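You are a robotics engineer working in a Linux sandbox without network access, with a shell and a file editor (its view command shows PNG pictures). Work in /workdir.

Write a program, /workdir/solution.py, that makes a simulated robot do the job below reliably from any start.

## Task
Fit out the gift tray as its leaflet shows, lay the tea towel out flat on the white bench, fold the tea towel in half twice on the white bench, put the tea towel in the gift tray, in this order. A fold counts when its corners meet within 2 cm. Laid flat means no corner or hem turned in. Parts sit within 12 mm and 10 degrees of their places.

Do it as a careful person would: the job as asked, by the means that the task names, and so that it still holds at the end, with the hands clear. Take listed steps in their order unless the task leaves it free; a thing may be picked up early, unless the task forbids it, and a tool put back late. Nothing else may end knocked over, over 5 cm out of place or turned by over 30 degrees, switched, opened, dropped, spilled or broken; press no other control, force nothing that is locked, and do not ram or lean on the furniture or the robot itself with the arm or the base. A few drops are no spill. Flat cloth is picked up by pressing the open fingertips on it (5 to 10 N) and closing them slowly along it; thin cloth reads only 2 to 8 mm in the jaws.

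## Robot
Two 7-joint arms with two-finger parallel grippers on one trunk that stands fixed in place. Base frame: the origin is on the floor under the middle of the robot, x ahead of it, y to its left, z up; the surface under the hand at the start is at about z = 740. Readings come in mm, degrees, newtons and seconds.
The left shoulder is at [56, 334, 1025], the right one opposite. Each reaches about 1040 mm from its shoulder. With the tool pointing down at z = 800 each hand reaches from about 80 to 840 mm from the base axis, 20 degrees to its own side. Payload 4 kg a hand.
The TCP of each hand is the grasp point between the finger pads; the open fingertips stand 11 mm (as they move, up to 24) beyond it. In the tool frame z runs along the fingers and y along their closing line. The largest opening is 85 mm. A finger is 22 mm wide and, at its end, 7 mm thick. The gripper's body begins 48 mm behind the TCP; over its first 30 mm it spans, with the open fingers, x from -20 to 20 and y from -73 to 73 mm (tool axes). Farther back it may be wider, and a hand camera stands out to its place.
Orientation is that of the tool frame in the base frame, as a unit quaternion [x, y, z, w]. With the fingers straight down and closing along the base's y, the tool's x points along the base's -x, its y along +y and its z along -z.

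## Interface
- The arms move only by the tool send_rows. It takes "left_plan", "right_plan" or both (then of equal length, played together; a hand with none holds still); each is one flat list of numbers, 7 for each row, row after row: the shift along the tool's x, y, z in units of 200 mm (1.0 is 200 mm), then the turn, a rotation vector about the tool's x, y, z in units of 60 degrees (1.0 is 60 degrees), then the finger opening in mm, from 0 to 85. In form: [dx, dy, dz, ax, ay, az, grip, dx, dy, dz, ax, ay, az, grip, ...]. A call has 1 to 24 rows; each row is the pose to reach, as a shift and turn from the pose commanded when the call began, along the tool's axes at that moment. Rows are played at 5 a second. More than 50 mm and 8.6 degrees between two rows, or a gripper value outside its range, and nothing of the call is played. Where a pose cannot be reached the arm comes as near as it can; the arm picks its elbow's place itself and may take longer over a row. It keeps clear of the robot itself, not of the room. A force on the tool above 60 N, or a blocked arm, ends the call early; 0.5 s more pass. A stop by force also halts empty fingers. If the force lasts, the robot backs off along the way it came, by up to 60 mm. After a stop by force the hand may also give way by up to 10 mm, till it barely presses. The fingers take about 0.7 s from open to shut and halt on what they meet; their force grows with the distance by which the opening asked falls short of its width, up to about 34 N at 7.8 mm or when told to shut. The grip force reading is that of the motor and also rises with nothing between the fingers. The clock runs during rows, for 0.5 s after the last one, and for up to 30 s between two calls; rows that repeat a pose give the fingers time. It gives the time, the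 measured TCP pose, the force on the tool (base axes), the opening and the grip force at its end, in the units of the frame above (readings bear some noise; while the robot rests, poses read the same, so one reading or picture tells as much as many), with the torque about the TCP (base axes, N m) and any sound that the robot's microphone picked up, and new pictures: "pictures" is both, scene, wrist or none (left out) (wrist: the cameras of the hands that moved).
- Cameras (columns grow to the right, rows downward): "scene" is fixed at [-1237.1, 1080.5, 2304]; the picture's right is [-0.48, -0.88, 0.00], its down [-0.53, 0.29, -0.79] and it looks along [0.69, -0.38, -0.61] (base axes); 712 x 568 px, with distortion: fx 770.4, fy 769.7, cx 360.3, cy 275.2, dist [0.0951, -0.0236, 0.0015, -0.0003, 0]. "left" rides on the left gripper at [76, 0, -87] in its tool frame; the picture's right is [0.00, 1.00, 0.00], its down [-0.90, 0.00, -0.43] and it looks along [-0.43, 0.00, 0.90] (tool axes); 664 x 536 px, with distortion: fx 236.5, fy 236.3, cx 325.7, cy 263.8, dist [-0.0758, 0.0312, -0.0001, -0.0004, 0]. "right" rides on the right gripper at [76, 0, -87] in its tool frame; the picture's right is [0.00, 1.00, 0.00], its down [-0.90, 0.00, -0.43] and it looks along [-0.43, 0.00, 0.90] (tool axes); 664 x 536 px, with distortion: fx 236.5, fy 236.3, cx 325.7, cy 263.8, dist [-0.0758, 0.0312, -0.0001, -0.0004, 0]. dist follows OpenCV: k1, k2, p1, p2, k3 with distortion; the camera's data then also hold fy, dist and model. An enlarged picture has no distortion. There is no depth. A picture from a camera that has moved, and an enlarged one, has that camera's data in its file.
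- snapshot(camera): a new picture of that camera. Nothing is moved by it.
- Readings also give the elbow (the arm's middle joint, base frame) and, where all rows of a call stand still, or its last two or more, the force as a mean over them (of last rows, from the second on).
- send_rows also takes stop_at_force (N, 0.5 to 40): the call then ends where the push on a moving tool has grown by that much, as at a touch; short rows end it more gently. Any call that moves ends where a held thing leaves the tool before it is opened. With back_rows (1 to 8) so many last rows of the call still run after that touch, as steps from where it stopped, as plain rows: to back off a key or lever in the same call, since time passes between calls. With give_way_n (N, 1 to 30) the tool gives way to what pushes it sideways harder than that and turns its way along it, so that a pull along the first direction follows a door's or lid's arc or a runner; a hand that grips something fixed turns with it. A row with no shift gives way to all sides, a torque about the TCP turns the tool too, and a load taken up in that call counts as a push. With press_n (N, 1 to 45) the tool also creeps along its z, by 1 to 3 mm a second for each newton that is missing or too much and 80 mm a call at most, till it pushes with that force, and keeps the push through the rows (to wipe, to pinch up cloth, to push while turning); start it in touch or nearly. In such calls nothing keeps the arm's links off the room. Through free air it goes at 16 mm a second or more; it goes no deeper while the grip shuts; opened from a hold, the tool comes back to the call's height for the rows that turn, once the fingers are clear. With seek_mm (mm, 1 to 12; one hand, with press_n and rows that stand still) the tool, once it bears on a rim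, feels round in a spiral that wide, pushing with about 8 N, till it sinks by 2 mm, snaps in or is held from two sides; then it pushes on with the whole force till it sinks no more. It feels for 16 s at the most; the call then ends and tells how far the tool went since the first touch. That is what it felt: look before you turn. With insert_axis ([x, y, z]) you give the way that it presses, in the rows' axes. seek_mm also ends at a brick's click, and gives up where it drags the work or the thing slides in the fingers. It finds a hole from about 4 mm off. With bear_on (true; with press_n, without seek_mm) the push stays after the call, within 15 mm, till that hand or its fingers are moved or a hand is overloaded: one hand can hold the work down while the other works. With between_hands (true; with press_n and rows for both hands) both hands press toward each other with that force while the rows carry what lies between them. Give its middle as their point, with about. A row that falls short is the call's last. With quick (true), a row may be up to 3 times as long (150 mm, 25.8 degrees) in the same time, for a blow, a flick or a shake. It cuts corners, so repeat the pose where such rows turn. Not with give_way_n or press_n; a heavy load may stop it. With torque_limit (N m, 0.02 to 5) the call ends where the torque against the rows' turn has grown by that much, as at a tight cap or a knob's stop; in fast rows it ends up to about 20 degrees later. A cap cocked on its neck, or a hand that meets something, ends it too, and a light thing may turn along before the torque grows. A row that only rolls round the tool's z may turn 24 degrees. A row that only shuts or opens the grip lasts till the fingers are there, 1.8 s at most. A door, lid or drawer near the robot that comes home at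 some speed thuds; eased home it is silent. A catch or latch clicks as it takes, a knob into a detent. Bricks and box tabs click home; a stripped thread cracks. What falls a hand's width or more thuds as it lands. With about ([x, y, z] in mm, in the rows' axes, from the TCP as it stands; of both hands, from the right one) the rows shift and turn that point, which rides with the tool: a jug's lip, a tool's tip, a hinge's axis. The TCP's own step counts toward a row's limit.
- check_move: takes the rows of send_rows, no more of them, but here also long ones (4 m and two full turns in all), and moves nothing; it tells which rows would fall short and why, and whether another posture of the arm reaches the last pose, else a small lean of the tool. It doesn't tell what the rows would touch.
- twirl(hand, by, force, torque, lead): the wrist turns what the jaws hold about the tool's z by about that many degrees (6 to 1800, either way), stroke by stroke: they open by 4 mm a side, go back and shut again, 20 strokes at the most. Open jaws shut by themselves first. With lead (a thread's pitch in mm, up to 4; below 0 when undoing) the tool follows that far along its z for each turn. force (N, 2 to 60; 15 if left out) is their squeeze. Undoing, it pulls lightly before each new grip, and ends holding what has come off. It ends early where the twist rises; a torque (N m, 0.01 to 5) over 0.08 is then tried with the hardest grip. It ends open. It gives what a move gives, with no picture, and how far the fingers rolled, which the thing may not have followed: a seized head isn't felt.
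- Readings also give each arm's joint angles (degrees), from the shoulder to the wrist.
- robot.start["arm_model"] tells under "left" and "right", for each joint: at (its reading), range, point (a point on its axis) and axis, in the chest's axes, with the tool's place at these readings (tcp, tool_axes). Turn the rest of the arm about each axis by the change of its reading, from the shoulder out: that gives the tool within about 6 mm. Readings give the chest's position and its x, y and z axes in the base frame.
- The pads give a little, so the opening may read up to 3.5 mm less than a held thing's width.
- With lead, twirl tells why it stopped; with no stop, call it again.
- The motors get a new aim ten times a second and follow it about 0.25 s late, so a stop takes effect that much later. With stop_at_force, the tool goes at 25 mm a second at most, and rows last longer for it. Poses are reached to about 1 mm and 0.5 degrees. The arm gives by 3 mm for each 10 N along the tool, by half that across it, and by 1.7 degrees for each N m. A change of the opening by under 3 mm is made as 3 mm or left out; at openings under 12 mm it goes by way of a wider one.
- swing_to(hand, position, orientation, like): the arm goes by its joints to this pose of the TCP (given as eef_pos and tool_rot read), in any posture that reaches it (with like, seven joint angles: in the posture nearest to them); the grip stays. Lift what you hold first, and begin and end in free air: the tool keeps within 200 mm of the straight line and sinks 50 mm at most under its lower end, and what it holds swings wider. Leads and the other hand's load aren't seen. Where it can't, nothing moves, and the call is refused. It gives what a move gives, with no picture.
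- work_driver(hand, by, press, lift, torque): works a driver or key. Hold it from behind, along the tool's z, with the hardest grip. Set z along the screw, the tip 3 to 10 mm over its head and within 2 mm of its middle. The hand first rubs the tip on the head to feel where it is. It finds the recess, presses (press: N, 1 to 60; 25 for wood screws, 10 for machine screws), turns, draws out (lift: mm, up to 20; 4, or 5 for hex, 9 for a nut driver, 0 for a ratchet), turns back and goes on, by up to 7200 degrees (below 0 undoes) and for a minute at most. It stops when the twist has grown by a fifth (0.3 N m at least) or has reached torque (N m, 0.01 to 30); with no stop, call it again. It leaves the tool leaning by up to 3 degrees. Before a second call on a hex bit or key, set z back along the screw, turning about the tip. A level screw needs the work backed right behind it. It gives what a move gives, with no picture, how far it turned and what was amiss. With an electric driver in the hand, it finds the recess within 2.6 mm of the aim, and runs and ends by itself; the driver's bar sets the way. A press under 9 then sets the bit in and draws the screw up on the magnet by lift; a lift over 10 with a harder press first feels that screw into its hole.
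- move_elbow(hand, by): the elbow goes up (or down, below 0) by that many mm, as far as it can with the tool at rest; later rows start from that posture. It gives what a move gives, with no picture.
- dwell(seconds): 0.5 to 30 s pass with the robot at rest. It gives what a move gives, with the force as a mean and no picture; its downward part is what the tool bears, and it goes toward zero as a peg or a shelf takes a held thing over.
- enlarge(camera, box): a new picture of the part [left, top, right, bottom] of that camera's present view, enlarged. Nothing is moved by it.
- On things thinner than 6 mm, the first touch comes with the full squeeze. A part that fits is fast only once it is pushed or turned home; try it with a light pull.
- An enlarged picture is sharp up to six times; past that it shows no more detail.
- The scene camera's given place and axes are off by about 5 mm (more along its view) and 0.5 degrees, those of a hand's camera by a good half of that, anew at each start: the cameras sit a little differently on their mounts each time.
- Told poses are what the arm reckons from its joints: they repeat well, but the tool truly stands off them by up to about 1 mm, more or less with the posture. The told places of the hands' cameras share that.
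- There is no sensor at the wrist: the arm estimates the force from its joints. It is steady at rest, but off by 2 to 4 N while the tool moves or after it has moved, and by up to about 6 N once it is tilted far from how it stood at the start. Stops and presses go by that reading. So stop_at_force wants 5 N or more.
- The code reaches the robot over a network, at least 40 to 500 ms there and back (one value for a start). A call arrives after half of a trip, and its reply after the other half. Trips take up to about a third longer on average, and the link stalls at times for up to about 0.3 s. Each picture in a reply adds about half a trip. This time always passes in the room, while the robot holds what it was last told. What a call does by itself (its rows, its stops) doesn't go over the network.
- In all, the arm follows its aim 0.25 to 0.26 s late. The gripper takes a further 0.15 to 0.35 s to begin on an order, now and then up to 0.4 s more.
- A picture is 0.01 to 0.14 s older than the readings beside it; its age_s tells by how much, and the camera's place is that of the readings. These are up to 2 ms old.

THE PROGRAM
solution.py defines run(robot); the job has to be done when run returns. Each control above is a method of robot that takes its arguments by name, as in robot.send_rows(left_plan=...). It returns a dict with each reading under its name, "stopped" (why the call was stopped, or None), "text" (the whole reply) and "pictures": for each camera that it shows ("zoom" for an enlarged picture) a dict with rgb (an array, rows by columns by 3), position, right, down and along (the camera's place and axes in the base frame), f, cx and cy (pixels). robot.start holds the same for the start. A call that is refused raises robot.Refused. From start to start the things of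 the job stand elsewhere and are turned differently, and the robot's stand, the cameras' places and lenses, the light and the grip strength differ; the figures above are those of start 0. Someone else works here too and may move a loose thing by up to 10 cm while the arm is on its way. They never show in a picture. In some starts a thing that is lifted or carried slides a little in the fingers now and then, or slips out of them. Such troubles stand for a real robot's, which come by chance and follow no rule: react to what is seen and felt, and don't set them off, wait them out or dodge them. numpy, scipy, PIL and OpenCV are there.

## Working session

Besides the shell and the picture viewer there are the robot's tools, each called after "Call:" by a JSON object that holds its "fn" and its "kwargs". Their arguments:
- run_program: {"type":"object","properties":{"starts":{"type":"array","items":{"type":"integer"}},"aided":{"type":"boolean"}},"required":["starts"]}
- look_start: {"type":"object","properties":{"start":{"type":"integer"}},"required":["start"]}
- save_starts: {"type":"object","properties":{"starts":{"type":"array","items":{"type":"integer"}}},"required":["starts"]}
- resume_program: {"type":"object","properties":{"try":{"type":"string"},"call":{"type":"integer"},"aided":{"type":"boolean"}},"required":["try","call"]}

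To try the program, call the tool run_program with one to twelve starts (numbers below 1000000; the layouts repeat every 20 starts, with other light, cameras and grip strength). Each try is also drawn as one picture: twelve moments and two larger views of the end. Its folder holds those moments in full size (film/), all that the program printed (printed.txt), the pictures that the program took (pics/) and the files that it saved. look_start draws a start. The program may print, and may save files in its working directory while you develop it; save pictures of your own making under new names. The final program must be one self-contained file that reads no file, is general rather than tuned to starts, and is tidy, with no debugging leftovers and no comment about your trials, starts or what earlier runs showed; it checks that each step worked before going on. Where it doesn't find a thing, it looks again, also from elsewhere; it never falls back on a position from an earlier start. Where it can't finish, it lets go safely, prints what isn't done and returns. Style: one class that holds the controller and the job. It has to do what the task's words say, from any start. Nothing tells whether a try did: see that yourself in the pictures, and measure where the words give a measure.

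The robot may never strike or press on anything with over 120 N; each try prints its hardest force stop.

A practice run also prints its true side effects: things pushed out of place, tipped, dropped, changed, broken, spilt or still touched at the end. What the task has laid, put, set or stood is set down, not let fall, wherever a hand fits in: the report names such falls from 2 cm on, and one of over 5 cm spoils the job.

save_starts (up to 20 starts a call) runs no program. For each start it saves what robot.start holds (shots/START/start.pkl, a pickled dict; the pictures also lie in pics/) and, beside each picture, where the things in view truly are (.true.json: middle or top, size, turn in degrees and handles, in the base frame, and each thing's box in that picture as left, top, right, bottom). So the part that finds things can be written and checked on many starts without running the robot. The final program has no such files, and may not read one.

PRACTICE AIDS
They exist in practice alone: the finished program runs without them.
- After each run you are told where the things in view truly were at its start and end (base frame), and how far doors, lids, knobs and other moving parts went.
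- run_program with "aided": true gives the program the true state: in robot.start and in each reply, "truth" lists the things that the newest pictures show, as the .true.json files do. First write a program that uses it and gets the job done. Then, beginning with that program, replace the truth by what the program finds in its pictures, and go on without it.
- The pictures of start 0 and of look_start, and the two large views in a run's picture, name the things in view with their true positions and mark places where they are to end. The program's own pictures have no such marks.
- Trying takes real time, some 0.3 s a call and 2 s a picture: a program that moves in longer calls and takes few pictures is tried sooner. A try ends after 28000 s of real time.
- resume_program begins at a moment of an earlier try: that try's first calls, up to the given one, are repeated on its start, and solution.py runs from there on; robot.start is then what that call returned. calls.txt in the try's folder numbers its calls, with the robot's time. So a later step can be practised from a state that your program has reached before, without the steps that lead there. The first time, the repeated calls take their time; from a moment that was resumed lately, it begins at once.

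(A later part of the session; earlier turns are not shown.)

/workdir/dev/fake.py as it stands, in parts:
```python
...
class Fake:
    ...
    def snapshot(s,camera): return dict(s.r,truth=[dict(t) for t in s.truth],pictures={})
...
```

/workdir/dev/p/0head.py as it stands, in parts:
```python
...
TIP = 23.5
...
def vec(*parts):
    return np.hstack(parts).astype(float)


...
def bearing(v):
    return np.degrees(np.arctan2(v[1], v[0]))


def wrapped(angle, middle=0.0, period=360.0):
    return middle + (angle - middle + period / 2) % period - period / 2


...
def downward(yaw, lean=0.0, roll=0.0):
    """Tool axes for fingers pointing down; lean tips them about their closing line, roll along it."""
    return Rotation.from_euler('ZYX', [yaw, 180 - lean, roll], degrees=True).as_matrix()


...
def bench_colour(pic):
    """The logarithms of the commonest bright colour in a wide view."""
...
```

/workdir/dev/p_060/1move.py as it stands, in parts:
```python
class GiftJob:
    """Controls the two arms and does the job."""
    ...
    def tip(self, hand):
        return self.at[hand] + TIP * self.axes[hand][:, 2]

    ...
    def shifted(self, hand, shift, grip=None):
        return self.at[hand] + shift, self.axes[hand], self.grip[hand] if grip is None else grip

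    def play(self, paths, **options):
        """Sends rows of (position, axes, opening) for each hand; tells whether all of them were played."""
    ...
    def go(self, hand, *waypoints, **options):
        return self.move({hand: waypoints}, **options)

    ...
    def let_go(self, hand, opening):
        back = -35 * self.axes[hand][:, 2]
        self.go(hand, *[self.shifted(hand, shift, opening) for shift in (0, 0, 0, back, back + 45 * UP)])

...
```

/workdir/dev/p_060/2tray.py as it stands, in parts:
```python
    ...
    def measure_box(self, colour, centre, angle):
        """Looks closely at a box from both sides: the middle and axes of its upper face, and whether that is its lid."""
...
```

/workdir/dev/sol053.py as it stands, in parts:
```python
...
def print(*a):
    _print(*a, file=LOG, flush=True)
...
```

View /tmp/a.png

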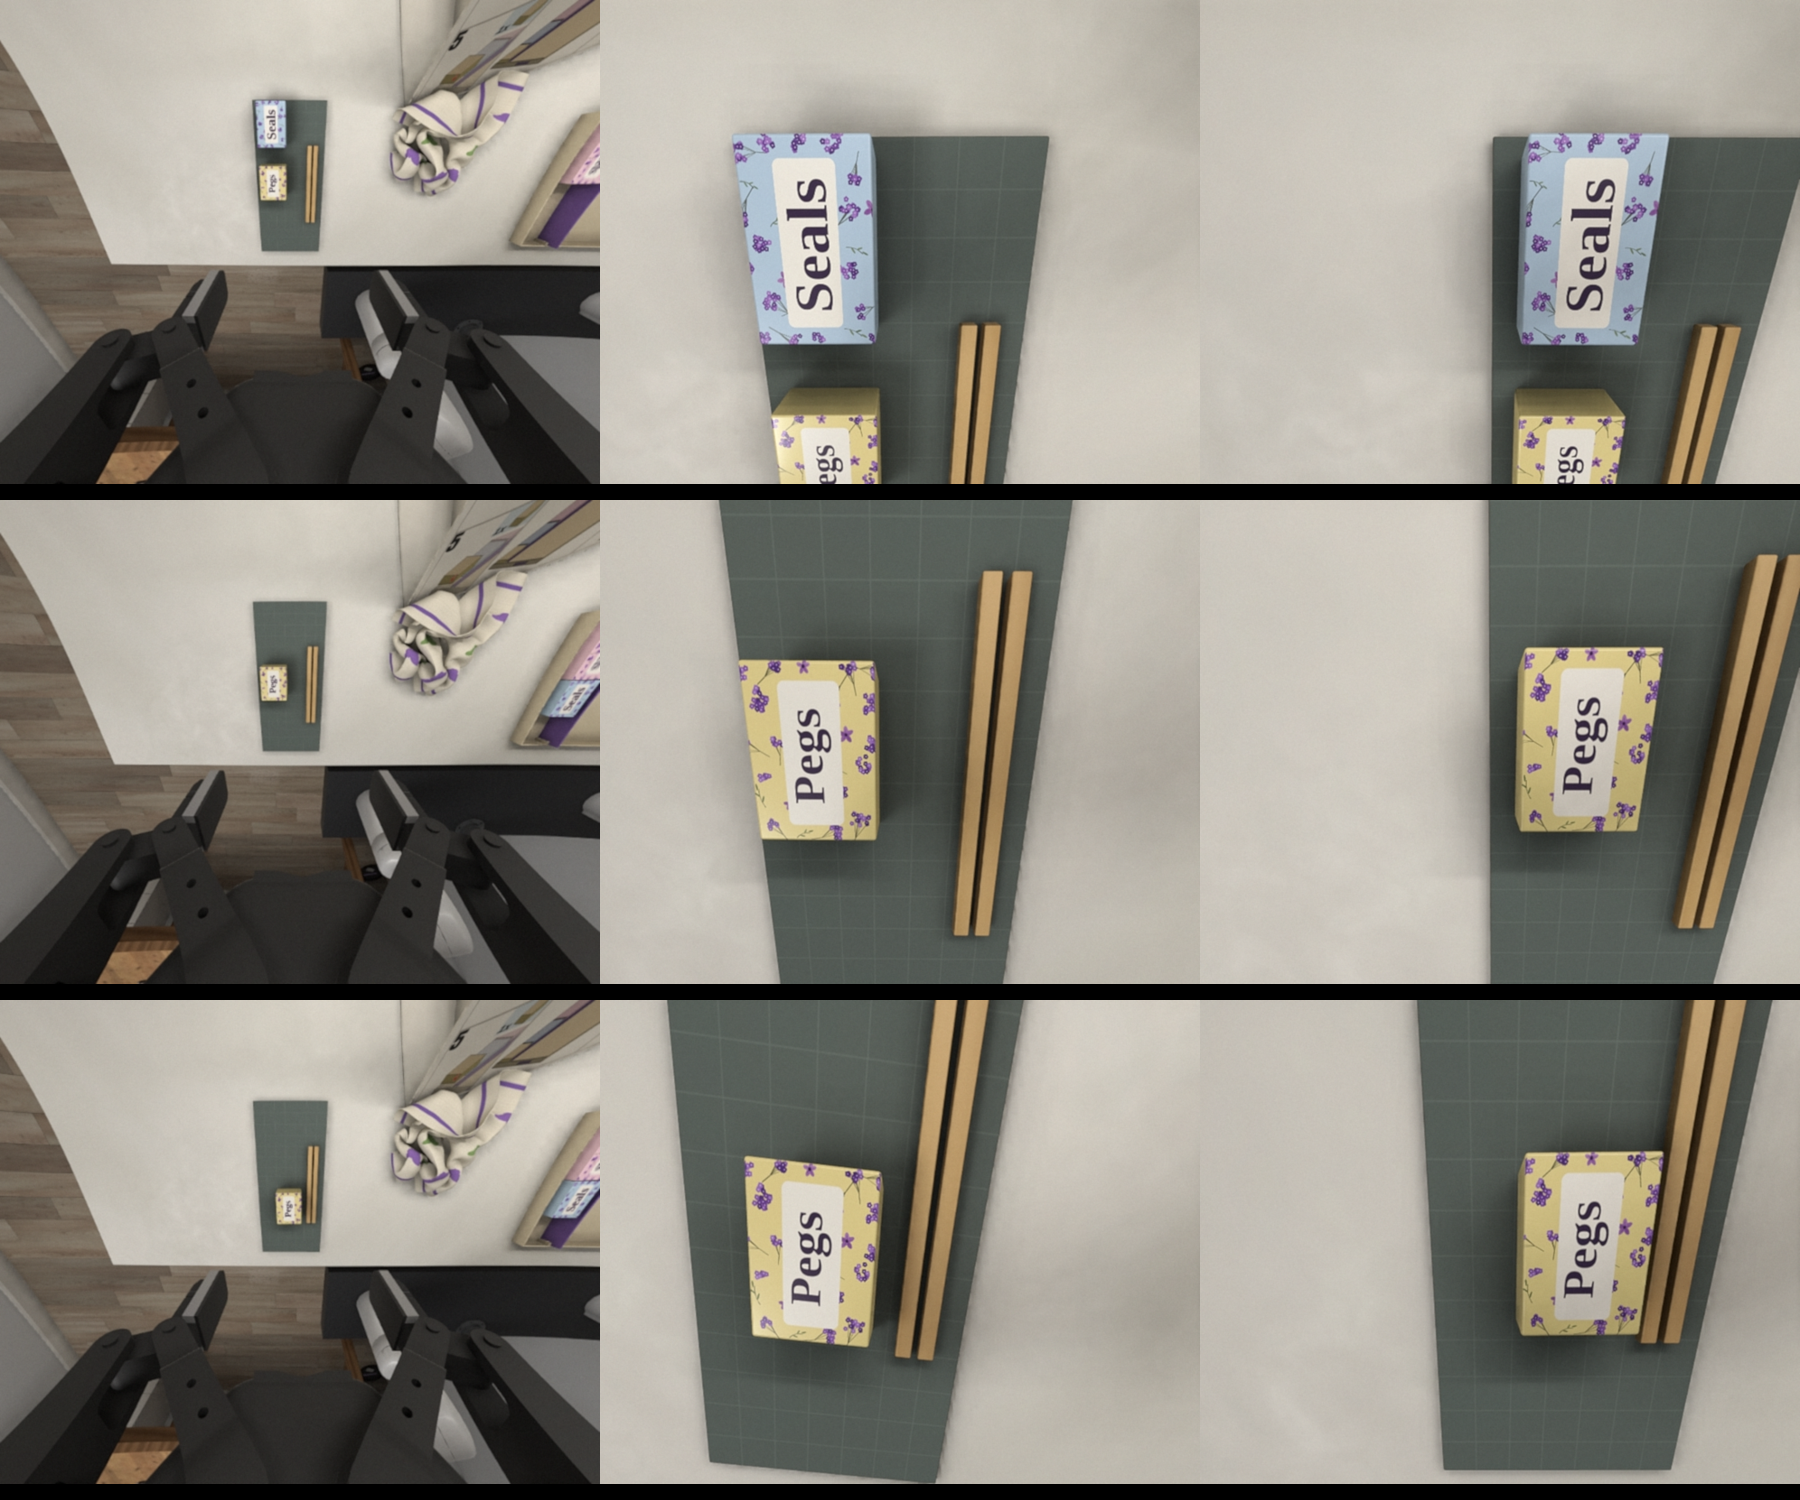

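```bash
cd /workdir/dev; cat p/3towel.py
```

```text
    # The towel's room on the bench

    def spot(self, x, y, height=0.0):
        """A place given from the bench's near edge and from the tray's side."""
        return vec(self.edge + x, self.side + y, BENCH + height)

    def over(self, hand):
        return self.tip(hand) - self.spot(0, 0)

    def depth(self, y):
        """How far it is from the near edge to the leaflet's foot."""
        return np.polyval(self.foot, np.clip(y, 20, 370))

    def measure_bench(self):
        """Finds the tray's side, the bench's near edge and the parts board."""
        self.view_tray()
        self.side = max(self.in_tray(x, TRAY / 2 + 3, 0)[1] for x in (-TRAY / 2, TRAY / 2))
        pic = self.view((self.tray[0], self.side + 300), 1200)
        places = raster((self.tray[0] - 150, self.side + 220), (170, 200), 1)
        lightness = np.median(np.nan_to_num(tints(pic, places, BENCH)[..., 2], nan=-2), axis=1)
        self.edge = places[np.argmax(lightness > np.percentile(lightness, 70) - 0.25), 0, 0]
        places = raster(self.spot(200, 450)[:2], (170, 200), 2)
        tint = tints(pic, places, BENCH + 6, 1)
        board = ndimage.binary_opening((tint[..., 2] < -0.55) & (tint[..., 0] < 0) & (tint[..., 1] > 0.02), iterations=3)
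        self.board = places[board][:, 1].min(initial=self.side + 500) - self.side
        self.foot = vec(0, 365)

    def measure_leaflet(self, pic, cloth):
        """Finds the line where the leaflet meets the bench, beside what the towel hides of it."""
        places = raster(self.spot(330, 190)[:2], (130, 200), 2)
        groove = ndimage.gaussian_filter1d(tints(pic, places, BENCH)[..., 2], 1.0, axis=0, order=2)
        hidden = cKDTree(cloth).query(places, distance_upper_bound=10)[0] < 10
        slants, lines = straight_edge(np.where(hidden, 0.1, np.nan_to_num(groove).clip(0, 0.012) / 0.012))
        best = np.argmax(lines.max(1))
        row = np.argmax(lines[best] > 0.7 * lines.max())
        if lines.max() > 0.88 * self.groove:
            self.foot, self.groove = vec(slants[best], 200 + 2 * row - 190 * slants[best]), max(self.groove, lines.max())

    def make_room(self):
        """Nudges back the end of the leaflet that leaves too little room for the flat towel."""
        y = 70 if self.foot[0] > 0 else 330
        start = self.spot(self.depth(y) - 30, y, 14)
        self.go('left', (*pose(start + 90 * UP, 180, -28), 0), pose(start, 180, -28), rest=1)
        self.go('left', self.shifted('left', vec(25 + min(332 - self.depth(y), 48), 0, 0)), step=8, stop_at_force=15)
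        self.go('left', self.shifted('left', vec(-25, 0, 15)), self.shifted('left', vec(-25, 0, 100)))

    def on_bench(self, places):
        return (places[..., 0] < self.edge + self.depth(places[..., 1] - self.side) + 4) & (places[..., 1] > self.side + 2)

    def look(self, hand='left', leaflet=False):
        """Looks down on the bench for the towel: the places that it covers, its stripes and its butterflies."""
        if hand == 'left' and not self.holding('right'):
            self.park('right')
        for x, y, z in ((235, 225, 1180), (200, 150, 1200)):
            pic = self.view(self.spot(x, y - 70 * (hand == 'right'))[:2], z - 40 * (hand == 'right'), 180, BROAD, hand)
            places = raster(self.spot(210, 300)[:2], (210, 297), 1.5)
            for again in (True, False)[not leaflet:]:
                towel = towel_in(pic, places, self.on_bench(places))
                if again and len(towel[0]):
                    self.measure_leaflet(pic, towel[0])
            if len(towel[0]):
                return towel
        raise Stuck("the tea towel isn't on the bench")

    def off_leaflet(self, at, axes, opening=0):
        x, y, z = (at + hull(opening) @ axes.T - self.spot(0, 0)).T
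        behind_tray = self.tray[0] - self.edge + TRAY / 2 + 45
        return np.all(z > 2 * (x - np.maximum(self.depth(y), behind_tray * (y < 0))))

    def clear(self, at, axes, opening):
        """Whether the hand has its fingertips over the bench and keeps off the tray, the leaflet and the parts board."""
        x, y, z = (at + hull(opening) @ axes.T - self.spot(0, 0)).T
        tray = (y < 0) & (np.abs(x + self.edge - self.tray[0]) < TRAY / 2 + 12)
        tops = np.max([50 * tray, 10 * (y > self.board - 2), 28 * (y > self.board + 25)], axis=0)
        return x[:4].min() > -6 and not np.any((tops > 0) & (z < tops)) and self.off_leaflet(at, axes, opening)

    # Handling cloth

    def bear(self, ways, **options):
        """Moves hands that hold the cloth."""
        if not self.move(ways, **options) or not all(map(self.holding, ways)):
            raise Stuck("the tea towel was lost on the way")

    def hold(self, ways, **options):
        """Takes the cloth through each hand's (x, y, height, yaw) waypoints."""
        self.bear({hand: [reaching(hand, self.spot(*point[:3]), point[3]) for point in way] for hand, way in ways.items()}, **options)

    def line(self):
        """Where the middle of the line from the right hand to the left one is, and its bearing."""
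        return vec((self.over('left') + self.over('right'))[:2] / 2, bearing(self.tip('left') - self.tip('right')))

    def take_line(self):
        """Notes how far apart the hands are and how they stand to the line between them."""
        self.span = self.apart()
        self.stance = {hand: turned(-self.line()[2] * UP) @ self.axes[hand] for hand in HANDS}

    def line_ways(self, way):
        """Each hand's poses that take the line through (x, y, bearing, height, roll) waypoints; the hands turn and roll with it."""
        ways = {hand: [] for hand in HANDS}
        for x, y, angle, height, roll in way:
            for hand in HANDS:
                axes = turned(angle * UP) @ turned(vec(roll, 0, 0)) @ self.stance[hand]
                tip = self.spot(*(vec(x, y) + SIDE[hand] * self.span / 2 * heading(angle)), height)
                ways[hand].append(eased(hand, tip - TIP * axes[:, 2], axes, free=self.off_leaflet))
            # Where the wrists come too near to each other, the one that has more room leans away.
            lack = 165 - np.linalg.norm(np.subtract(*[at - HAND * axes[:, 2] for at, axes in (ways[hand][-1] for hand in HANDS)]))
            leaning = {hand: tilted(*ways[hand][-1], SIDE[hand] * max(0, lack) / 5.8 * vec(heading(angle + 90), 0)) for hand in HANDS}
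            hand = min(HANDS, key=lambda hand: strain(hand, *leaning[hand]) + 15 * (not self.off_leaflet(*leaning[hand])))
            ways[hand][-1] = leaning[hand]
        return ways

    def carry_line(self, way):
        self.bear(self.line_ways(way), step=25, rest=1)

    def touching(self, hand, place, yaws, opening=50, lean=0):
        """Pose with both open fingertips just over place, as near to that lean as arm and room allow; None if there is none."""
        for yaw in yaws:
            for angle in sorted(range(-34, 35, 2), key=lambda angle: abs(angle - lean)):
                at, axes = pose(vec(place, BENCH + 2 + 11 * abs(heading(angle)[1])), yaw, angle)
                if strain(hand, at, axes, 704) < 2 and abs(twist(hand, at, axes)) < 135 and self.clear(at, axes, opening):
                    return at, axes, opening

    def at_corner(self, hand, corner, slants=(0,), insets=(38, 57)):
        """Pose for pinching up a corner with the fingers closing along its first hem, or at a slant to it; else None."""
        point, closing, ridge = corner
        yaw = wrapped(ridge, 180 + bearing(point - SHOULDER[hand][:2]), 180)
        for slant in slants:
            for inset in insets:
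                touch = self.touching(hand, point + inset * heading(closing) + STRIPE * heading(ridge), yaw + slant + vec(0, 180))
                if touch:
                    return touch

    def press(self, poses, force):
        """Sets each hand's fingertips down at its pose."""
        if not all(poses.values()):
            raise Stuck("the tea towel lies out of reach")
        middle = np.mean([at for at, _, _ in poses.values()], axis=0)
        aside = {hand: 25 * unit(at - middle) * (np.linalg.norm(at - middle) < 115) for hand, (at, _, _) in poses.items()}
        if not self.move({hand: [(at + 75 * UP + aside[hand], axes, opening), (at - 6 * axes[:, 2], axes)]
                          for hand, (at, axes, opening) in poses.items()}):
            raise Stuck("the hands don't get down to the bench")
        self.play({hand: [self.shifted(hand, 0)] * 7 for hand in poses}, press_n=force)
        self.yaw.update({hand: bearing(self.axes[hand][:, 1]) - 90 for hand in poses})

    def stroke(self, poses, drags, force=5):
        """Drags what lies under each hand's pose along the bench."""
        self.press(poses, force)
        count = 3 + int(max(map(np.linalg.norm, drags.values())) / 8)
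        self.play({hand: [self.shifted(hand, vec(min(1, k / count) * vec(drags[hand]), 0)) for k in range(1, count + 2)] for hand in poses},
                  press_n=force)
        self.move({hand: [self.shifted(hand, 90 * UP)] for hand in poses})

    def nip(self, hands, force=8):
        """Closes the pressed fingers on the cloth and lifts it a little; tells which hands have missed it."""
        self.play({hand: [self.shifted(hand, 0, self.grip[hand] * share) for share in (0.8, 0.6, 0.4, 0.2, 0, 0)] for hand in hands}, press_n=force)
        self.play({hand: [self.shifted(hand, height * UP) for height in (2.5, 2.5, 2.5, 8, 16, 25)] for hand in hands})
        return [hand for hand in hands if not self.holding(hand)]

    def pinch(self, poses, force=8):
        """Pinches up the cloth under each hand's pose."""
        for _ in range(2):
            self.press(poses, force)
            poses = {hand: poses[hand] for hand in self.nip(poses, force)}
            if not poses:
                return
        raise Stuck("the tea towel wasn't pinched up")

    def pinch_corners(self, corners):
        self.pinch({hand: self.at_corner(hand, corner, (0, 30, -30, 60, -60)) for hand, corner in corners.items()})

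    def open_fingers(self, hands, opening):
        """Opens the fingers without their digging into what lies below."""
        self.play({hand: [self.shifted(hand, UP * share * opening / 2 * abs(self.axes[hand][2, 1]), opening) for share in (0.5, 1, 1)]
                   for hand in hands})

    def release(self, *hands):
        self.open_fingers(hands, 42)
        ways = {hand: [self.shifted(hand, height * UP) for height in (15, 90)] for hand in hands}
        if not self.move(ways):
            self.move({hand: way[1:] for hand, way in ways.items()})

    def put_down(self):
        """Sets down in the middle of the towel's room whatever the hands still hold, and takes them away."""
        hands = list(filter(self.holding, HANDS))[:1 + (self.apart() > 240)]
        self.move({hand: [self.shifted(hand, 0, 0 if hand in hands else 42)] * 2
                   + [self.shifted(hand, UP * max(0, 130 - self.over(hand)[2]))] for hand in HANDS})
        for hand in HANDS:
            if hand not in hands and self.axes[hand][2, 2] > -0.4:
                self.go(hand, self.shifted(hand, 150 * UP))
                self.swing(hand, *self.abreast(hand, 270))
            if hand not in hands and (hand == 'right' or hands):
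                self.park(hand)
        if hands:
            half = min(self.apart() / 2, 130) * (len(hands) - 1)
            self.move({hand: [self.abreast(hand, half, 220)] for hand in hands})
            self.move({hand: [reaching(hand, self.spot(190, 220 + SIDE[hand] * half, height), FACING[hand]) for height in (480, 30)]
                       for hand in hands})
            self.release(*hands)

    def recover(self, trouble):
        print(f"At {self.reply['t']:.0f} s, {trouble}; trying again.")
        self.put_down()

    def apart(self):
        return np.linalg.norm(self.tip('left') - self.tip('right'))

    def stretch(self, most):
        """Draws the hands apart till the cloth between them is taut; tells how far apart they may be."""
        middle, line = (self.tip('left') + self.tip('right')) / 2, unit(self.tip('left') - self.tip('right'))
        pulls, span = [], self.apart()
        while True:
            pulls.append((vec(self.reply['right_wrist_force']) - self.reply['left_wrist_force']) @ line / 2)
            if pulls[-1] - min(pulls) > 2.7 or span > most or not all(map(self.holding, HANDS)):
                return span - 7
            span += 8
            self.move({hand: [self.shifted(hand, middle + SIDE[hand] * span / 2 * line - self.tip(hand))] for hand in HANDS}, rest=1)

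    def draw_pair(self, way, y, span, **options):
        """Takes the middle of the line between the hands through (x, height) waypoints."""
        self.hold({hand: [(x, y + SIDE[hand] * span / 2, height, self.yaw[hand]) for x, height in way] for hand in HANDS}, **options)

    def settle(self):
        self.read(self.robot.dwell(seconds=1.5))

    # Getting hold of a long hem

    def abreast(self, hand, out=140, y=275):
        return reaching(hand, vec(480, y + SIDE[hand] * out, 1280), FACING[hand])

    def lift_heap(self, cloth, stripes):
        """Pinches up with the left hand the sharpest corner that it can get at, or else any part of the towel."""
        corners = [(point, *hems[::order]) for point, *hems in tips(cloth, stripes) for order in (1, -1)
                   if point[0] < self.edge + min(self.depth(point[1] - self.side) - 25, 270)]
        inner = cloth[np.argsort(np.linalg.norm(cloth - self.spot(165, 230)[:2], axis=1))[::300]]
        corners += [(point - (STRIPE, 38), 90, 0) for point in inner]
        self.pinch_corners({'left': next((corner for corner in corners if self.at_corner('left', corner)), corners[0])})
        self.hold({'left': [(*self.over('left')[:2], 100, self.yaw['left'])]})

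    def lowest_point(self, holder):
        """Brings the hanging towel's lowest point to the height of the other hand's camera and finds it from two sides."""
        hand, (place, way, _, asides) = OTHER[holder], HANGING[holder]
        eyes, points = [], []
        for _ in range(10):
            eye = vec(place + asides[0] * heading(way + 90) - 280 * heading(way), EYE - CAMERA[0])
            self.go(hand, level(eye, way, CAMERA[2]), rest=2)
            if not self.holding(holder):
                break
            pic = self.picture(hand)
            point = hanging_tip(pic, place, way, asides[0] - 15 if hand == 'right' else 140)
            rise = min(-60 if point is None else 45 if point[2] < EYE + 8 else EYE + 30 - point[2], HIGHEST - self.tip(holder)[2])
            if point is None or abs(rise) > 20 and not points:
                eyes, points = [], []
                self.go(holder, self.shifted(holder, rise * UP), step=25)
                continue
            eyes, points, asides = eyes[-1:] + [pic['position']], points[-1:] + [point], asides[::-1]
            if len(points) == 2 and np.linalg.norm(crossing(eyes, points)[:2] - place) < 150:
                return crossing(eyes, points)
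< truncated lines 259-344 >
                (0, 0, 0, 0.15, 0.32, 0.5, 0.68, 0.85, 1, 1), (0, 0, 14, 28, 42, 42, 42, 42, 42, 42))] for hand in HANDS}, press_n=4)
        self.release(*HANDS)

    def smooth(self, cloth, hem, ways):
        """Strokes the corners of a long hem outward along those ways, to draw out the pleats that the fingers have left."""
        poses, drags = {}, {}
        for (hand, (point, along, across)), way in zip(hem_corners(cloth, hem)[0].items(), ways):
            outward = np.sign(hem[:, 0].mean() - cloth[:, 0].mean()), SIDE[hand]
            drags[hand] = outward * np.where(way * outward > 3, way * outward + 3, 1)
            goals = (self.touching(hand, point + inset * heading(along) + STRIPE * heading(across) + share * drags[hand],
                                   [wrapped(across, 180, 180), 180], 0) for share in (1, 0.6) for inset in (12, 24, 36))
            paths = ([(at - share * vec(drags[hand], 0), axes, 0) for share in (1, 0.7, 0.35)] for at, axes, _ in filter(None, goals))
            poses[hand] = next((path[0] for path in paths if all(self.clear(*step) for step in path)), None)
        self.stroke(poses, drags)

    def shake_out(self):
        """Works each hand's fingers over the bench, in case that the towel has caught on them."""
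        for hand in HANDS:
            self.park(OTHER[hand])
            over = [reaching(hand, self.spot(240, 220, height), 180) for height in (430, 120)]
            self.go(hand, self.shifted(hand, UP * max(0, 200 - self.over(hand)[2])), *over)
            self.play({hand: [self.shifted(hand, 0, opening) for opening in np.repeat((12, 50, 12, 36), 5)]})
            self.go(hand, over[0])

    def unfurl(self):
        """Gets the towel that hangs from the left hand by a long hem, and lays it down."""
        self.go('left', self.abreast('left'))
        self.take_hem(self.take_diagonal())
        self.lay_by_hem(-1)

    def find_towel(self, leaflet):
        try:
            return self.look(leaflet=leaflet)
        except Stuck:
            self.shake_out()
            self.fetch()
            return self.look(leaflet=leaflet)

    def stroke_out(self, cloth, hems, strokes):
        """Smooths a hem whose corners lie face up but astray, unless that has stopped helping; tells whether it did."""
        ways = [astray(*hems), astray(*hems[::-1])]
        misses = [np.linalg.norm(way, axis=1).max() for way in ways]
        faults = [miss + flaw(cloth, hem) for miss, hem in zip(misses, hems)]
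        for k in np.argsort(faults)[::-1]:
            helps = len(strokes) < 6 and all(faults[k] < was - 4 for hem, was in strokes if hem == k)
            if helps and faults[k] > 14 and max(misses) < 58 and faults[1 - k] < 60 and corner_gap(cloth, hems[k]) < 12:
                strokes.append((k, faults[k]))
                self.smooth(cloth, hems[k], ways[k])
                return True
            if faults[k] > 35:
                break
        return False

    def lay_again(self, cloth, hems, lays):
        """Takes the towel by a long hem, rather the far one, and lays it down anew; tells whether a hem was fit for that."""
        for hem in hems[:2 * (len(lays) < 8)]:
            corners, beyond = hem_corners(cloth, hem)
            way = -1 if beyond else 1
            insets = (57, 38) if 7 < corner_gap(cloth, hem) or lays[-1:] == [way] else (38, 57)
            poses = {hand: self.at_corner(hand, corners[hand], insets=insets) for hand in HANDS}
            if flaw(cloth, hem) < 37 + 10 * way and lays[-3:].count(way) < 2 + (way > 0) and all(poses.values()):
                lays.append(way)
                self.pinch(poses)
                self.lay_by_hem(way)
                return True
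        return False

    def spread(self):
        """Lays the towel out flat; gives its stripes, the far one first, and its butterflies."""
        lays, strokes, squared, nudged = [], [], 0, False
        for count in range(70):
            if self.reply['t'] > 1.2 * PATIENCE:
                break
            cloth, stripes, marks = self.find_towel(count < 2 or nudged)
            hems = sorted((stripe for stripe in stripes[:2] if extent(stripe) > 280), key=lambda stripe: -stripe[:, 0].mean())
            laid = len(hems) == 2 and abs(bearing(np.subtract(*ends(max(hems, key=extent)))) - 90) < 10
            if laid and lies_square(hems):
                if max(*(flaw(cloth, hem) for hem in hems), narrowing(hems).max() - 4) < np.interp(squared, (0, 2, 8, 16), (6, 8, 9, 12)):
                    return hems, marks
                squared += 1
            nudged = count > 0 and not self.room_made and min(self.depth(0), self.depth(TOWEL[1])) < 318
            if nudged:
                self.room_made, self.groove = True, 0.4
                self.make_room()
                continue
            try:
                if laid and self.stroke_out(cloth, hems, strokes):
                    continue
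                strokes.clear()
                if not self.lay_again(cloth, hems, lays):
                    lays.clear()
                    self.lift_heap(cloth, stripes)
                    self.unfurl()
            except Stuck as trouble:
                self.recover(trouble)
        raise Stuck("the tea towel isn't laid flat")

    # Folding the towel and putting it away

    def bring_in_reach(self, corners, marks):
        """Draws the flat towel toward the tray till the right hand can pinch its middle; tells where its corners then count."""
        middles = corners.mean(1)
        way = next((way for way in range(0, 130, 10) if self.touching('right', middles[1] - (0, way - 8), [180])), 0)
        if not way:
            return corners
        inside = self.edge + vec(75, self.depth(200) - 65)
        self.stroke({hand: self.touching(hand, (np.clip(x, *inside), y - 45), [270], 30) for hand, (x, y) in zip(HANDS, middles)},
                    {hand: (0, -way - 14) for hand in HANDS}, 8)
        return followed(corners, marks, self.look()[2])

    def lay_folded(self, x, hang):
        """Lets the towel hang by that much from the held line, and trails it onto the bench with the fold toward the tray."""
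        self.carry_line([(x, 330, 0, hang + 35, 60), (x, 410, 0, hang + 18, 70)])
        self.settle()
        self.carry_line([(x, 295, 0, hang - 22, 65), (x, FOLD + 40, 0, 25, 50), (x, FOLD, 0, 9, 50)])

    def fold_once(self, corners, marks):
        """Lifts the flat towel by the middles of its long hems and lays it down doubled, the fold toward the tray."""
        corners = self.bring_in_reach(corners, marks)
        yaw = bearing((corners[:, 0] - corners[:, 1]).sum(0)) + 90
        self.pinch({hand: self.touching(hand, middle, [yaw]) for hand, middle in zip(HANDS, corners.mean(1))}, 11)
        self.take_line()
        self.carry_line([(*self.line(), 60, 22)])
        self.span = max(self.span, self.stretch(self.span + 10))
        x = min(172, self.depth(100) - 166, self.depth(370) - 166)
        self.lay_folded(x, 200)
        self.open_fingers(HANDS, 31)
        self.move(self.line_ways([(x, FOLD - 22, 0, 40, 48), (x, FOLD - 22, 0, 140, 25)]))

    def doubled(self):
        """Checks the first fold by its outline; gives the places that the towel covers."""
        cloth = self.look()[0]
        cloth = cloth[cloth[:, 1] > self.side + 24]
        _, size, _, gap = oblong(cloth)
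        if not (-12 < size[0] - DOUBLED[0] < self.leeway - 5 and -8 < size[1] - DOUBLED[1] < self.leeway - 8 and gap < 25):
            raise Stuck("the doubled tea towel's corners don't meet")
        return cloth

    def pinch_doubled(self, cloth):
        """Pinches up the doubled towel at the ends of its middle line."""
        middle, _, turn, _ = oblong(cloth)
        out = heading(turn + 90)
        along = (cloth[np.abs((cloth - middle) @ heading(turn)) < 25] - middle) @ out
        hem, fold = middle + np.percentile(along, 99.7) * out, middle + np.percentile(along, 0.3) * out
        # The leaning fingers bear with their corners on the very hem, where the lower layer sticks out.
        self.pinch({'right': self.touching('right', fold + 10 * out, [270 + turn]),
                    'left': self.touching('left', hem - 9 * out, [270 + turn], 48, 18)}, 16)
        self.take_line()

    def fold_again(self):
        """Turns the doubled towel, held by its middle line, lays it down folded and takes the fingers off the new fold."""
        start, x = self.line(), np.clip(self.depth(200) - 190, 135, 200)
        self.carry_line([(*(start + share * ((x, 110, 0) - start)), 190, 25 * share) for share in np.linspace(0, 1, 7)])
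        self.lay_folded(x, 150)
        self.work_upper_fingers(HANDS, (14, 28, 42, 42, 42))
        self.move({hand: [self.shifted(hand, vec(0, -18, 0))] for hand in HANDS}, step=5)

    def check_folded(self):
        """Looks down on the twice folded towel with the left hand, which then returns to the fold."""
        there, above = self.shifted('left', 0), self.shifted('left', vec(0, -8, 100))
        middle = self.spot(*self.line()[:2])[:2] + (0, 95)
        self.go('left', above)
        pic = self.view(middle + (30, 0), 1075, 180, VIEW)
        spread = corner_spread(*towel_in(pic, raster(middle, 135, 1.5), True, BENCH + 6)[:2])
        if spread > self.leeway - 4:
            raise Stuck(f"the twice folded tea towel's corners don't meet ({spread:.0f} mm)")
        self.go('left', above)
        self.go('left', there, step=20, rest=1)

    def upward(self, hand):
        """The way from the lower finger to the upper one."""
        return self.axes[hand][:, 1] * np.sign(self.axes[hand][2, 1])

    def work_upper_fingers(self, hands, openings):
        """Moves only the upper fingers, so that the lower ones stay under the fold."""
        self.play({hand: [self.shifted(hand, self.upward(hand) * (opening - self.grip[hand]) / 2, opening) for opening in openings]
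                   for hand in hands})

    def scoop(self):
        """Grips the last fold: the upper fingers come straight down on it while the lower ones slide under it."""
        self.move({hand: [self.shifted(hand, -3 * UP)] for hand in HANDS})
        self.play({hand: [self.shifted(hand, self.upward(hand) * (1, 1, -1) * min(shut - 5, 42) / 2, max(0, 42 - shut))
                          for shut in range(6, 61, 6)] for hand in HANDS})
        thin = [hand for hand in HANDS if self.width(hand) < 3]
        if thin:
            self.work_upper_fingers(thin, (21, 42, 42))
            self.move({hand: [self.shifted(hand, vec(0, 6, 0))] for hand in thin}, step=5)
            self.work_upper_fingers(thin, (32, 21, 10, 0, 0, 0))

    def put_away(self):
        """Draws the folded towel, held by its last fold, over the boxes into the tray's wide bay."""
        x, bay = self.line()[0], ((215, 236, 15), (190, 164, 15), (81, 165, 15), (14, 122, 10), (-51, 55, 3), (-94, 15, 0))
        self.carry_line([(x, FOLD + 40, 0, 30, 50), (x, 243, 0, 125, 45), (x, 270, 0, 185, 45), (x, 270, 0, 236, 35)])
        self.carry_line([(*(self.in_tray(0, y, 0) - self.spot(0, 0))[:2], self.skew, height, roll) for y, height, roll in bay])
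        # The fold sinks away from the finger that stays over the layers.
        rows = ((0, 0, 0), (4, 0, 14), (8, 0, 22), (11, 0, 28), (11, 0, 28), (11, 10, 28), (11, 35, 28), (11, 65, 28), (11, 95, 28))
        self.play({hand: [self.shifted(hand, vec(-y * heading(self.skew + 90), z), opening) for y, z, opening in rows] for hand in HANDS})

    def check_stowed(self):
        """Checks that the towel lies in the tray's wide bay, clear of the divider and with its corners together."""
        pic, local, axes = self.view_tray(), raster((0, -32), (138, 108), 1.5), (heading(self.skew), heading(self.skew + 90))
        inside = (np.abs(local) < TRAY / 2 - 2).all(-1) & (local[..., 1] < SLOT - 3)
        cloth, stripes, _ = towel_in(pic, self.tray + local @ axes, inside, TRAY_FLOOR + 6, 0.145)
        if np.sum((cloth - self.tray) @ axes[1] > SLOT - 6) > 20 or not self.divider_shows(pic):
            raise Stuck("the tea towel doesn't lie flat in the gift tray")
        spread = corner_spread(cloth, stripes)
        if spread > self.leeway:
            raise Stuck(f"the tea towel's corners have come apart in the gift tray ({spread:.0f} mm)")

    def fetch(self):
        """If the towel lies in the tray, takes it out by one of its butterflies and lays it on the bench."""
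        pic, places = self.view_tray(), raster(self.tray, TRAY / 2, 1.5)
        printed = places[ndimage.binary_opening(green(tints(pic, places, TRAY_FLOOR + 12, 0.8)), iterations=2)]
        if not len(printed):
            return
        place = printed[np.argmin(np.linalg.norm(printed - self.in_tray(0, -32, 0)[:2], axis=1))]
        self.go('left', (*pose(vec(place, PART_TOP + 25), 180), 50))
        self.go('left', pose(vec(place, TRAY_FLOOR), 180), step=12, stop_at_force=12)
        self.play({'left': [self.shifted('left', 0)] * 4}, press_n=8)
        if self.nip(['left']):
            raise Stuck("the tea towel wasn't pinched up")
        self.go('left', self.shifted('left', 330 * UP))
        self.unfurl()

    # The job

    def fit_out(self):
        """Puts into the tray those of the leaflet's parts that don't show at their places."""
        pic = self.view_tray()
        if not self.divider_shows(pic):
            self.fit_in_divider()
        for colour in BOXES:
            if not self.box_shows(pic, colour):
                self.fit_in_box(colour)

    def fold_and_stow(self):
        """One go at the towel; raises Stuck as soon as a step hasn't come out well enough."""
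        self.done = 1
        hems, marks = self.spread()
        self.done, self.leeway = 2, np.interp(self.reply['t'], (PATIENCE / 3, PATIENCE), (15, 19))
        self.fold_once(np.array([ends(hem) for hem in hems]), marks)
        cloth = self.doubled()
        self.view_tray()
        self.pinch_doubled(cloth)
        self.fold_again()
        self.check_folded()
        self.done = 3
        self.scoop()
        self.put_away()
        self.check_stowed()
        self.done = 4

    def work(self):
        self.survey()
        self.fit_out()
        self.measure_bench()
        for goes_left in range(11, -1, -1):
            try:
                if self.done:
                    self.fetch()
                    self.fit_out()
                return self.fold_and_stow()
            except Stuck as trouble:
                if self.reply['t'] > PATIENCE or not goes_left:
                    raise
                self.recover(trouble)

    def give_up(self):
        """Sets down whatever the hands hold and takes them clear."""
        if self.done:
            self.put_down()
        for hand in filter(self.holding, HANDS):
            self.go(hand, self.shifted(hand, UP * (BENCH - self.tip(hand)[2])), step=12, stop_at_force=12)
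            self.let_go(hand, min(85, self.width(hand) + 12))
        for hand in HANDS:
            self.park(hand)
```

```bash
cd /workdir/dev; cat p/1move.py; sed -n 1,75p p/0head.py
```

```text
class GiftJob:
    """Controls the two arms and does the job."""

    def __init__(self, robot):
        self.robot = robot
        self.at, self.axes, self.white, self.yaw = {}, {}, {}, {}
        self.read(robot.start)
        self.grip = {hand: min(85.0, self.width(hand)) for hand in HANDS}
        self.fix = {hand: np.zeros(6) for hand in HANDS}
        self.tray, self.skew, self.room_made, self.groove = None, 0.0, False, 0.4
        self.done, self.leeway = 0, 15.0
        self.edge = self.side = self.board = self.foot = self.span = self.stance = None

    # Moving

    def read(self, reply):
        self.reply = reply
        for hand in HANDS:
            self.at[hand] = vec(reply[hand + '_eef_pos'])
            self.axes[hand] = Rotation.from_quat(reply[hand + '_tool_rot']).as_matrix()
        return reply

    def tip(self, hand):
        return self.at[hand] + TIP * self.axes[hand][:, 2]

    def width(self, hand):
        return self.reply[hand + '_grip_width']

    def holding(self, hand):
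        return self.grip[hand] in (0, BOX_GRIP) and self.width(hand) > self.grip[hand] + 0.8

    def shifted(self, hand, shift, grip=None):
        return self.at[hand] + shift, self.axes[hand], self.grip[hand] if grip is None else grip

    def play(self, paths, **options):
        """Sends rows of (position, axes, opening) for each hand; tells whether all of them were played."""
        count = max(len(path) for path in paths.values())
        paths = {hand: list(path) + [path[-1]] * (count - len(path)) for hand, path in paths.items()}
        first = 0
        while first < count:
            plans, last, held = {}, min(first + 24, count), list(filter(self.holding, paths))
            for hand, path in paths.items():
                rows, back = [], self.axes[hand].T
                for at, axes, grip in path[first:last]:
                    turn = Rotation.from_matrix(back @ axes).as_rotvec(degrees=True)
                    rows += [*(back @ (at - self.at[hand]) / 200), *(turn / 60), grip]
                    self.grip[hand] = grip
                plans[hand + '_plan'] = [float(value) for value in rows]
            stopped = self.read(self.robot.send_rows(pictures='none', **plans, **options))['stopped']
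            if stopped:
                # Cloth that settles between the fingers ends a call too, though it is still held.
                if 'left the tool' not in stopped or not all(map(self.holding, held)):
                    return False
                row = re.search(r'row (\d+)', stopped)
                first = first + int(row[1]) - 1 if row else last
                continue
            if 'press_n' not in options and any(np.linalg.norm(self.at[hand] - path[last - 1][0]) > 12 for hand, path in paths.items()):
                return False
            first = last
        return True

    def move(self, ways, step=42.0, rest=0, **options):
        """Moves the hands together along straight lines through their (position, axes[, opening]) waypoints."""
        highest = SHOULDER['right'][2] + posture('right', self.at['right'], self.axes['right'])[1][2]
        if 'right' in ways and self.axes['right'][2, 2] < -0.7 and self.reply['right_elbow'][2] < highest - 45:
            self.read(self.robot.move_elbow(hand='right', by=float(highest - self.reply['right_elbow'][2])))
        paths = {hand: [] for hand in ways}
        now = {hand: self.shifted(hand, 0) for hand in ways}
        for k in range(max(len(way) for way in ways.values())):
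            goal = {hand: (*way[min(k, len(way) - 1)], now[hand][2])[:3] for hand, way in ways.items()}
            turns = {hand: turn_between(hand, now[hand], goal[hand]) for hand in ways}
            count = 1 + int(max(max(np.linalg.norm(goal[hand][0] - now[hand][0]) / step,
                                    (abs(yaw) + np.linalg.norm(tilt)) / 7.5) for hand, (yaw, tilt) in turns.items()))
            for hand, (yaw, tilt) in turns.items():
                at, axes, _ = now[hand]
                paths[hand] += [(at + s * (goal[hand][0] - at), turned(s * yaw * UP) @ axes @ turned(s * tilt), goal[hand][2])
                                for s in np.linspace(0, 1, count + 1)[1:]]
            now = goal
        return self.play({hand: path + path[-1:] * rest for hand, path in paths.items()}, **options)

    def go(self, hand, *waypoints, **options):
        return self.move({hand: waypoints}, **options)

    def swing(self, hand, at, axes, like=None):
        """Goes to a pose by the joints, into the posture like that or else the one with the elbow up."""
        if like is None:
            like = vec(SIDE[hand] * -bearing(at - SHOULDER[hand]), 20, 0, 90, 0, 70, SIDE[hand] * -twist(hand, at, axes))
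            like += vec(-25, 5, -40, 10, 15, 0, -15) * (hand == 'left')
        try:
            self.read(self.robot.swing_to(hand=hand, position=at.tolist(), like=vec(like).tolist(),
                                          orientation=Rotation.from_matrix(axes).as_quat().tolist()))
        except self.robot.Refused:
            return self.go(hand, (at, axes))
        return np.linalg.norm(self.at[hand] - at) < 8

    def travel(self, hand, at, axes, rise):
        """Rises and goes with open fingers to a pose in free air; puts right an arm that has got into a twist."""
        way = [self.shifted(hand, UP * max(0, rise - self.tip(hand)[2]))]
        if self.reply[hand + '_joint angles'][5] < 0 and self.axes[hand][2, 2] < -0.7:
            self.go(hand, way.pop(), (PARKED[hand][0], self.axes[hand], 85))
            self.swing(hand, *PARKED[hand])
        arrived = self.go(hand, *way, (at, axes, 85), rest=1)
        joints = self.reply[hand + '_joint angles']
        if at[2] > 900 and not (arrived and abs(joints[0]) < 110 and joints[1] > 5 and -100 < joints[2] < 25 + 45 * (hand == 'right')):
            self.swing(hand, at, axes)

    def park(self, hand):
        if np.linalg.norm(self.at[hand] - PARKED[hand][0]) > 10:
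            self.travel(hand, *PARKED[hand], 900)

    def let_go(self, hand, opening):
        back = -35 * self.axes[hand][:, 2]
        self.go(hand, *[self.shifted(hand, shift, opening) for shift in (0, 0, 0, back, back + 45 * UP)])

    # Looking

    def picture(self, hand, box=None):
        reply = self.robot.enlarge(camera=hand, box=list(box)) if box else self.robot.snapshot(camera=hand)
        pic = corrected(reply['pictures']['zoom' if box else hand], self.fix[hand])
        if hand not in self.white:
            self.white[hand] = bench_colour(pic)
        return dict(pic, white=self.white[hand])

    def view(self, place, z, yaw=180, box=None, hand='left'):
        """Takes a picture with that hand's camera above place."""
        self.travel(hand, *eased(hand, *camera_pose(place, z, yaw), vec(place, BENCH)), min(z - 110, 890))
        return self.picture(hand, box)
"""Fits out the gift tray, then spreads the tea towel, folds it twice and lays it in the tray.

Lengths are in mm and angles in degrees, in the robot's base frame.
"""
import re

import cv2
import numpy as np
from scipy import ndimage
from scipy.optimize import least_squares
from scipy.spatial import cKDTree
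from scipy.spatial.transform import Rotation

UP = np.array([0.0, 0.0, 1.0])
HANDS = ('left', 'right')
SIDE, OTHER = {'left': 1, 'right': -1}, {'left': 'right', 'right': 'left'}
SHOULDER = {'left': np.array([60.0, 330.0, 1025.0]), 'right': np.array([60.0, -330.0, 1025.0])}
UPPER_ARM, FOREARM, HAND = 421.0, 314.0, 310.0
TIP = 23.5
CAMERA = np.array([76.0, 0.0, -87.0])
# Parts of a hand camera's view; the fingers hide what lies under row 290.
VIEW, WIDE, CLOSE, BROAD = (160, 0, 500, 290), (180, 0, 664, 290), (190, 20, 470, 290), (120, 0, 532, 290)

BENCH = 740.0
TRAY, TRAY_FLOOR, RIM, SLOT = 264.0, 744.0, 770.0, 70.0
DIVIDER, PART_HEIGHT, BOX_WIDTH, PART_TOP = 263.0, 42.0, 50.0, 787.0
# The leaflet's boxes in its order: length, place along the narrow bay, and where the bay has room to lower it.
BOXES = {'pink': (110.0, 76.0, (55.0, 102.5)), 'blue': (75.0, -17.5, (-40.0, 102.5)), 'yellow': (65.0, -92.0, (-90.0, 104.0))}
BOX_ROW, BOX_GRIP = 104.5, 33.0
TOWEL, DOUBLED, FOLDED, STRIPE = (313.0, 433.0), (313.0, 216.0), (215.0, 160.0), 18.0
# For each hand: where the towel hangs from it, the other hand's bearing and joints when it reaches for the towel,
# and how far aside that hand looks from, so as to have the bare wall behind the towel.
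HANGING = {'left': ((550, 300), 55, (55, 30, 0, 130, 0, -70, 0), (145, 60)),
           'right': ((520, 200), -65, (-90, 62, -65, 113, -35, 58, 125), (55, -55))}
FOLD = 126.0  # how far from the tray's side the folds are laid
EYE, HIGHEST = 1005.0, 1525.0
FACING = {'left': 120.0, 'right': 270.0}
STEPS = ('fit out the gift tray', 'lay the tea towel out flat', 'fold it in half twice', 'put it in the gift tray')
PATIENCE = 2700.0  # seconds, after which nothing is begun anew
# Warmth and greenness against the white bench.
HUE = {'pink': (0.03, -0.11), 'blue': (-0.22, -0.02), 'yellow': (0.24, 0.075)}
BLEACHED = (0.135, 0.088)  # yellow in strong light


class Stuck(Exception):
    """A step can't be finished."""


def vec(*parts):
    return np.hstack(parts).astype(float)


def unit(v):
    return np.asarray(v, float) / max(np.linalg.norm(v), 1e-9)


def heading(degrees):
    return vec(np.cos(np.radians(degrees)), np.sin(np.radians(degrees)))


def bearing(v):
    return np.degrees(np.arctan2(v[1], v[0]))


def wrapped(angle, middle=0.0, period=360.0):
    return middle + (angle - middle + period / 2) % period - period / 2


def turned(vector):
    return Rotation.from_rotvec(vector, degrees=True).as_matrix()


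def downward(yaw, lean=0.0, roll=0.0):
    """Tool axes for fingers pointing down; lean tips them about their closing line, roll along it."""
    return Rotation.from_euler('ZYX', [yaw, 180 - lean, roll], degrees=True).as_matrix()
```

```bash
cd /workdir/dev; cat > /tmp/dbg.py <<'EOF'

def run(robot):
    job = GiftJob(robot)
    job.tray = vec(430, -130)
    job.white['left'] = bench_colour(robot.snapshot(camera='left')['pictures']['left'])
    def st(tag):
        r = job.reply
        print(tag, 'w', r['left_grip_width'], 'g', r['left_grasp_force'], 'F', r['left_wrist_force'], 'tip', job.tip('left').round(1), r['stopped'])
    for guess, grips in (((397, 592), (33,)), ((347, 554), (46, 44, 42))):
        try:
            middle, face, printed = job.measure_box('yellow', vec(guess), 0)
        except Exception as e:
            print('fail', e); continue
        yaw = wrapped(bearing(face[:, 0]), 180, 180)
        print(middle, face.round(2), printed, yaw)
        axes = downward(yaw)
        grasp = middle + (13 - TIP) * axes[:, 2]
        job.go('left', (grasp - 45 * axes[:, 2], axes, 62), rest=2); st('over')
        job.go('left', (grasp, axes), step=15, rest=1, stop_at_force=12); st('down')
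        for g in grips:
            job.play({'left': [job.shifted('left', 0, g)] * 3}); st(f'grip {g}')
        print(job.reply['text'][:600])
        job.let_go('left', 62)
EOF
cat p/0head.py p/1move.py p/2tray.py p/3towel.py /tmp/dbg.py > ../solution.py; grep -h -i -l broken ../runs/*/*.txt | head
```

```text
(no output)
```

Call:
{"fn": "resume_program", "kwargs": {"try": "062_start206", "call": 89}}

```text
start 206: the program ran to its end; ended at 243 s after 19 calls; force stops 0; side effects: none; picture: runs/063_start206/film.png
truly, at the start (base frame, mm): purple card divider middle [385.0, 515.0, 767.0], turned -90.0 degrees; pink notelet box middle [256.0, 636.0, 766.0], turned 66.0 degrees; blue seal box middle [500.0, 592.0, 767.0], turned -90.0 degrees; yellow peg box middle [397.0, 592.0, 767.0], turned -90.0 degrees; tea towel middle [479.0, 262.0, 760.0], its own corners [[459.0, 340.0, 741.0], [364.0, 233.0, 741.0], [579.0, 193.0, 757.0], [516.0, 361.0, 741.0]], 24% lying open; white bench top [580.0, 180.0, 740.0], turned -90.0 degrees; gift tray top [380.0, -162.0, 744.0], turned -90.0 degrees; gift tray middle [380.0, -130.0, 755.0], turned -90.0 degrees; gift set leaflet middle [681.0, 163.0, 873.0], turned -74.0 degrees; gift parts board middle [385.0, 560.0, 748.0], turned -90.0 degrees
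truly, at the end (base frame, mm): purple card divider middle [387.0, -60.0, 765.0], turned -91.0 degrees; pink notelet box middle [462.0, -25.0, 765.0], turned 90.0 degrees; blue seal box middle [369.0, -25.0, 765.0], turned -91.0 degrees; yellow peg box middle [348.0, 562.0, 767.0], turned -89.0 degrees; tea towel middle [479.0, 262.0, 760.0], its own corners [[459.0, 340.0, 741.0], [364.0, 233.0, 741.0], [579.0, 193.0, 757.0], [516.0, 361.0, 741.0]], 24% lying open; white bench top [580.0, 180.0, 740.0], turned -90.0 degrees; gift tray top [386.0, -162.0, 744.0], turned -91.0 degrees; gift parts board middle [385.0, 560.0, 748.0], turned -90.0 degrees; gift tray middle [386.0, -130.0, 755.0], turned -91.0 degrees
[394.9999937  589.00000432 783.33700449] [[ 1.  0. -0.]
 [-0.  1.  0.]
 [ 0. -0.  1.]] True 180.0
over w 62.5 g 0.1 F [0.4, -0.8, 1.4] tip [394.9 587.7 815.3] None
down w 62.5 g 0.0 F [0.6, 1.1, 1.8] tip [395.3 588.9 770.2] None
grip 33 w 33.1 g 0.0 F [0.7, 1.1, 1.5] tip [395.4 588.9 770.4] None
t: 221.8
left_eef_pos: [395.4, 588.9, 793.9]
left_tool_rot: [1.0, 0.002, 0.0, -0.001]
left_wrist_force: [0.7, 1.1, 1.5]
left_mean force: [0.68, 1.11, 1.61]
left_wrist_torque: [-0.24, 0.11, 0.07]
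left_grip_width: 33.1
left_grasp_force: 0.0
left_joint angles: [-34.4, 36.1, 4.8, 110.1, -5.0, 33.9, 42.2]
left_elbow: [261.8, 474.9, 1363.9]
right_eef_pos: [419.8, -340.1, 1022.8]
right_tool_rot: [1.0, -0.001, -0.001, -0.001]
right_wrist_force: [0.8, -1.6, 0.3]
right_mean force: [0.74, -1.65, 0.24]
right_wrist_torque: [0.15, 0.12, -0.01]
right_grip_width: 85.1
right_grasp_force: 0.0
right_joint angles
[345.99998772 561.00000297 783.52482552] [[ 1.   -0.03  0.01]
 [ 0.03  1.    0.  ]
 [-0.01 -0.    1.  ]] True 181.500043818599
over w 62.5 g 0.1 F [0.7, 0.3, 0.6] tip [346.1 560.2 815.4] None
down w 62.5 g 0.0 F [0.9, -1.0, 0.6] tip [345.7 561.8 770.5] None
grip 46 w 49.7 g 12.4 F [0.4, -1.0, 1.2] tip [345.5 561.9 770.8] None
grip 44 w 49.1 g 20.0 F [0.5, -0.9, 1.2] tip [345.5 561.9 770.9] None
grip 42 w 49.1 g 26.2 F [0.6, -0.9, 1.0] tip [345.5 561.9 771. ] None
t: 240.1
left_eef_pos: [345.7, 561.9, 794.5]
left_tool_rot: [1.0, 0.016, -0.004, 0.001]
left_wrist_force: [0.6, -0.9, 1.0]
left_mean force: [0.46, -0.85, 1.13]
left_wrist_torque: [0.0, 0.04, -0.01]
left_grip_width: 49.1
left_grasp_force: 26.2
left_joint angles: [-35.0, 31.9, 5.6, 120.3, -5.8, 28.4, 43.1]
left_elbow: [239.1, 462.0, 1381.9]
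right_eef_pos: [419.8, -340.1, 1022.8]
right_tool_rot: [1.0, -0.001, -0.001, -0.001]
right_wrist_force: [2.2, -1.3, -0.1]
right_mean force: [2.33, -1.4, -0.1]
right_wrist_torque: [0.11, 0.26, 0.0]
right_grip_width: 85.1
right_grasp_force: 0.1
right_joint angl
```

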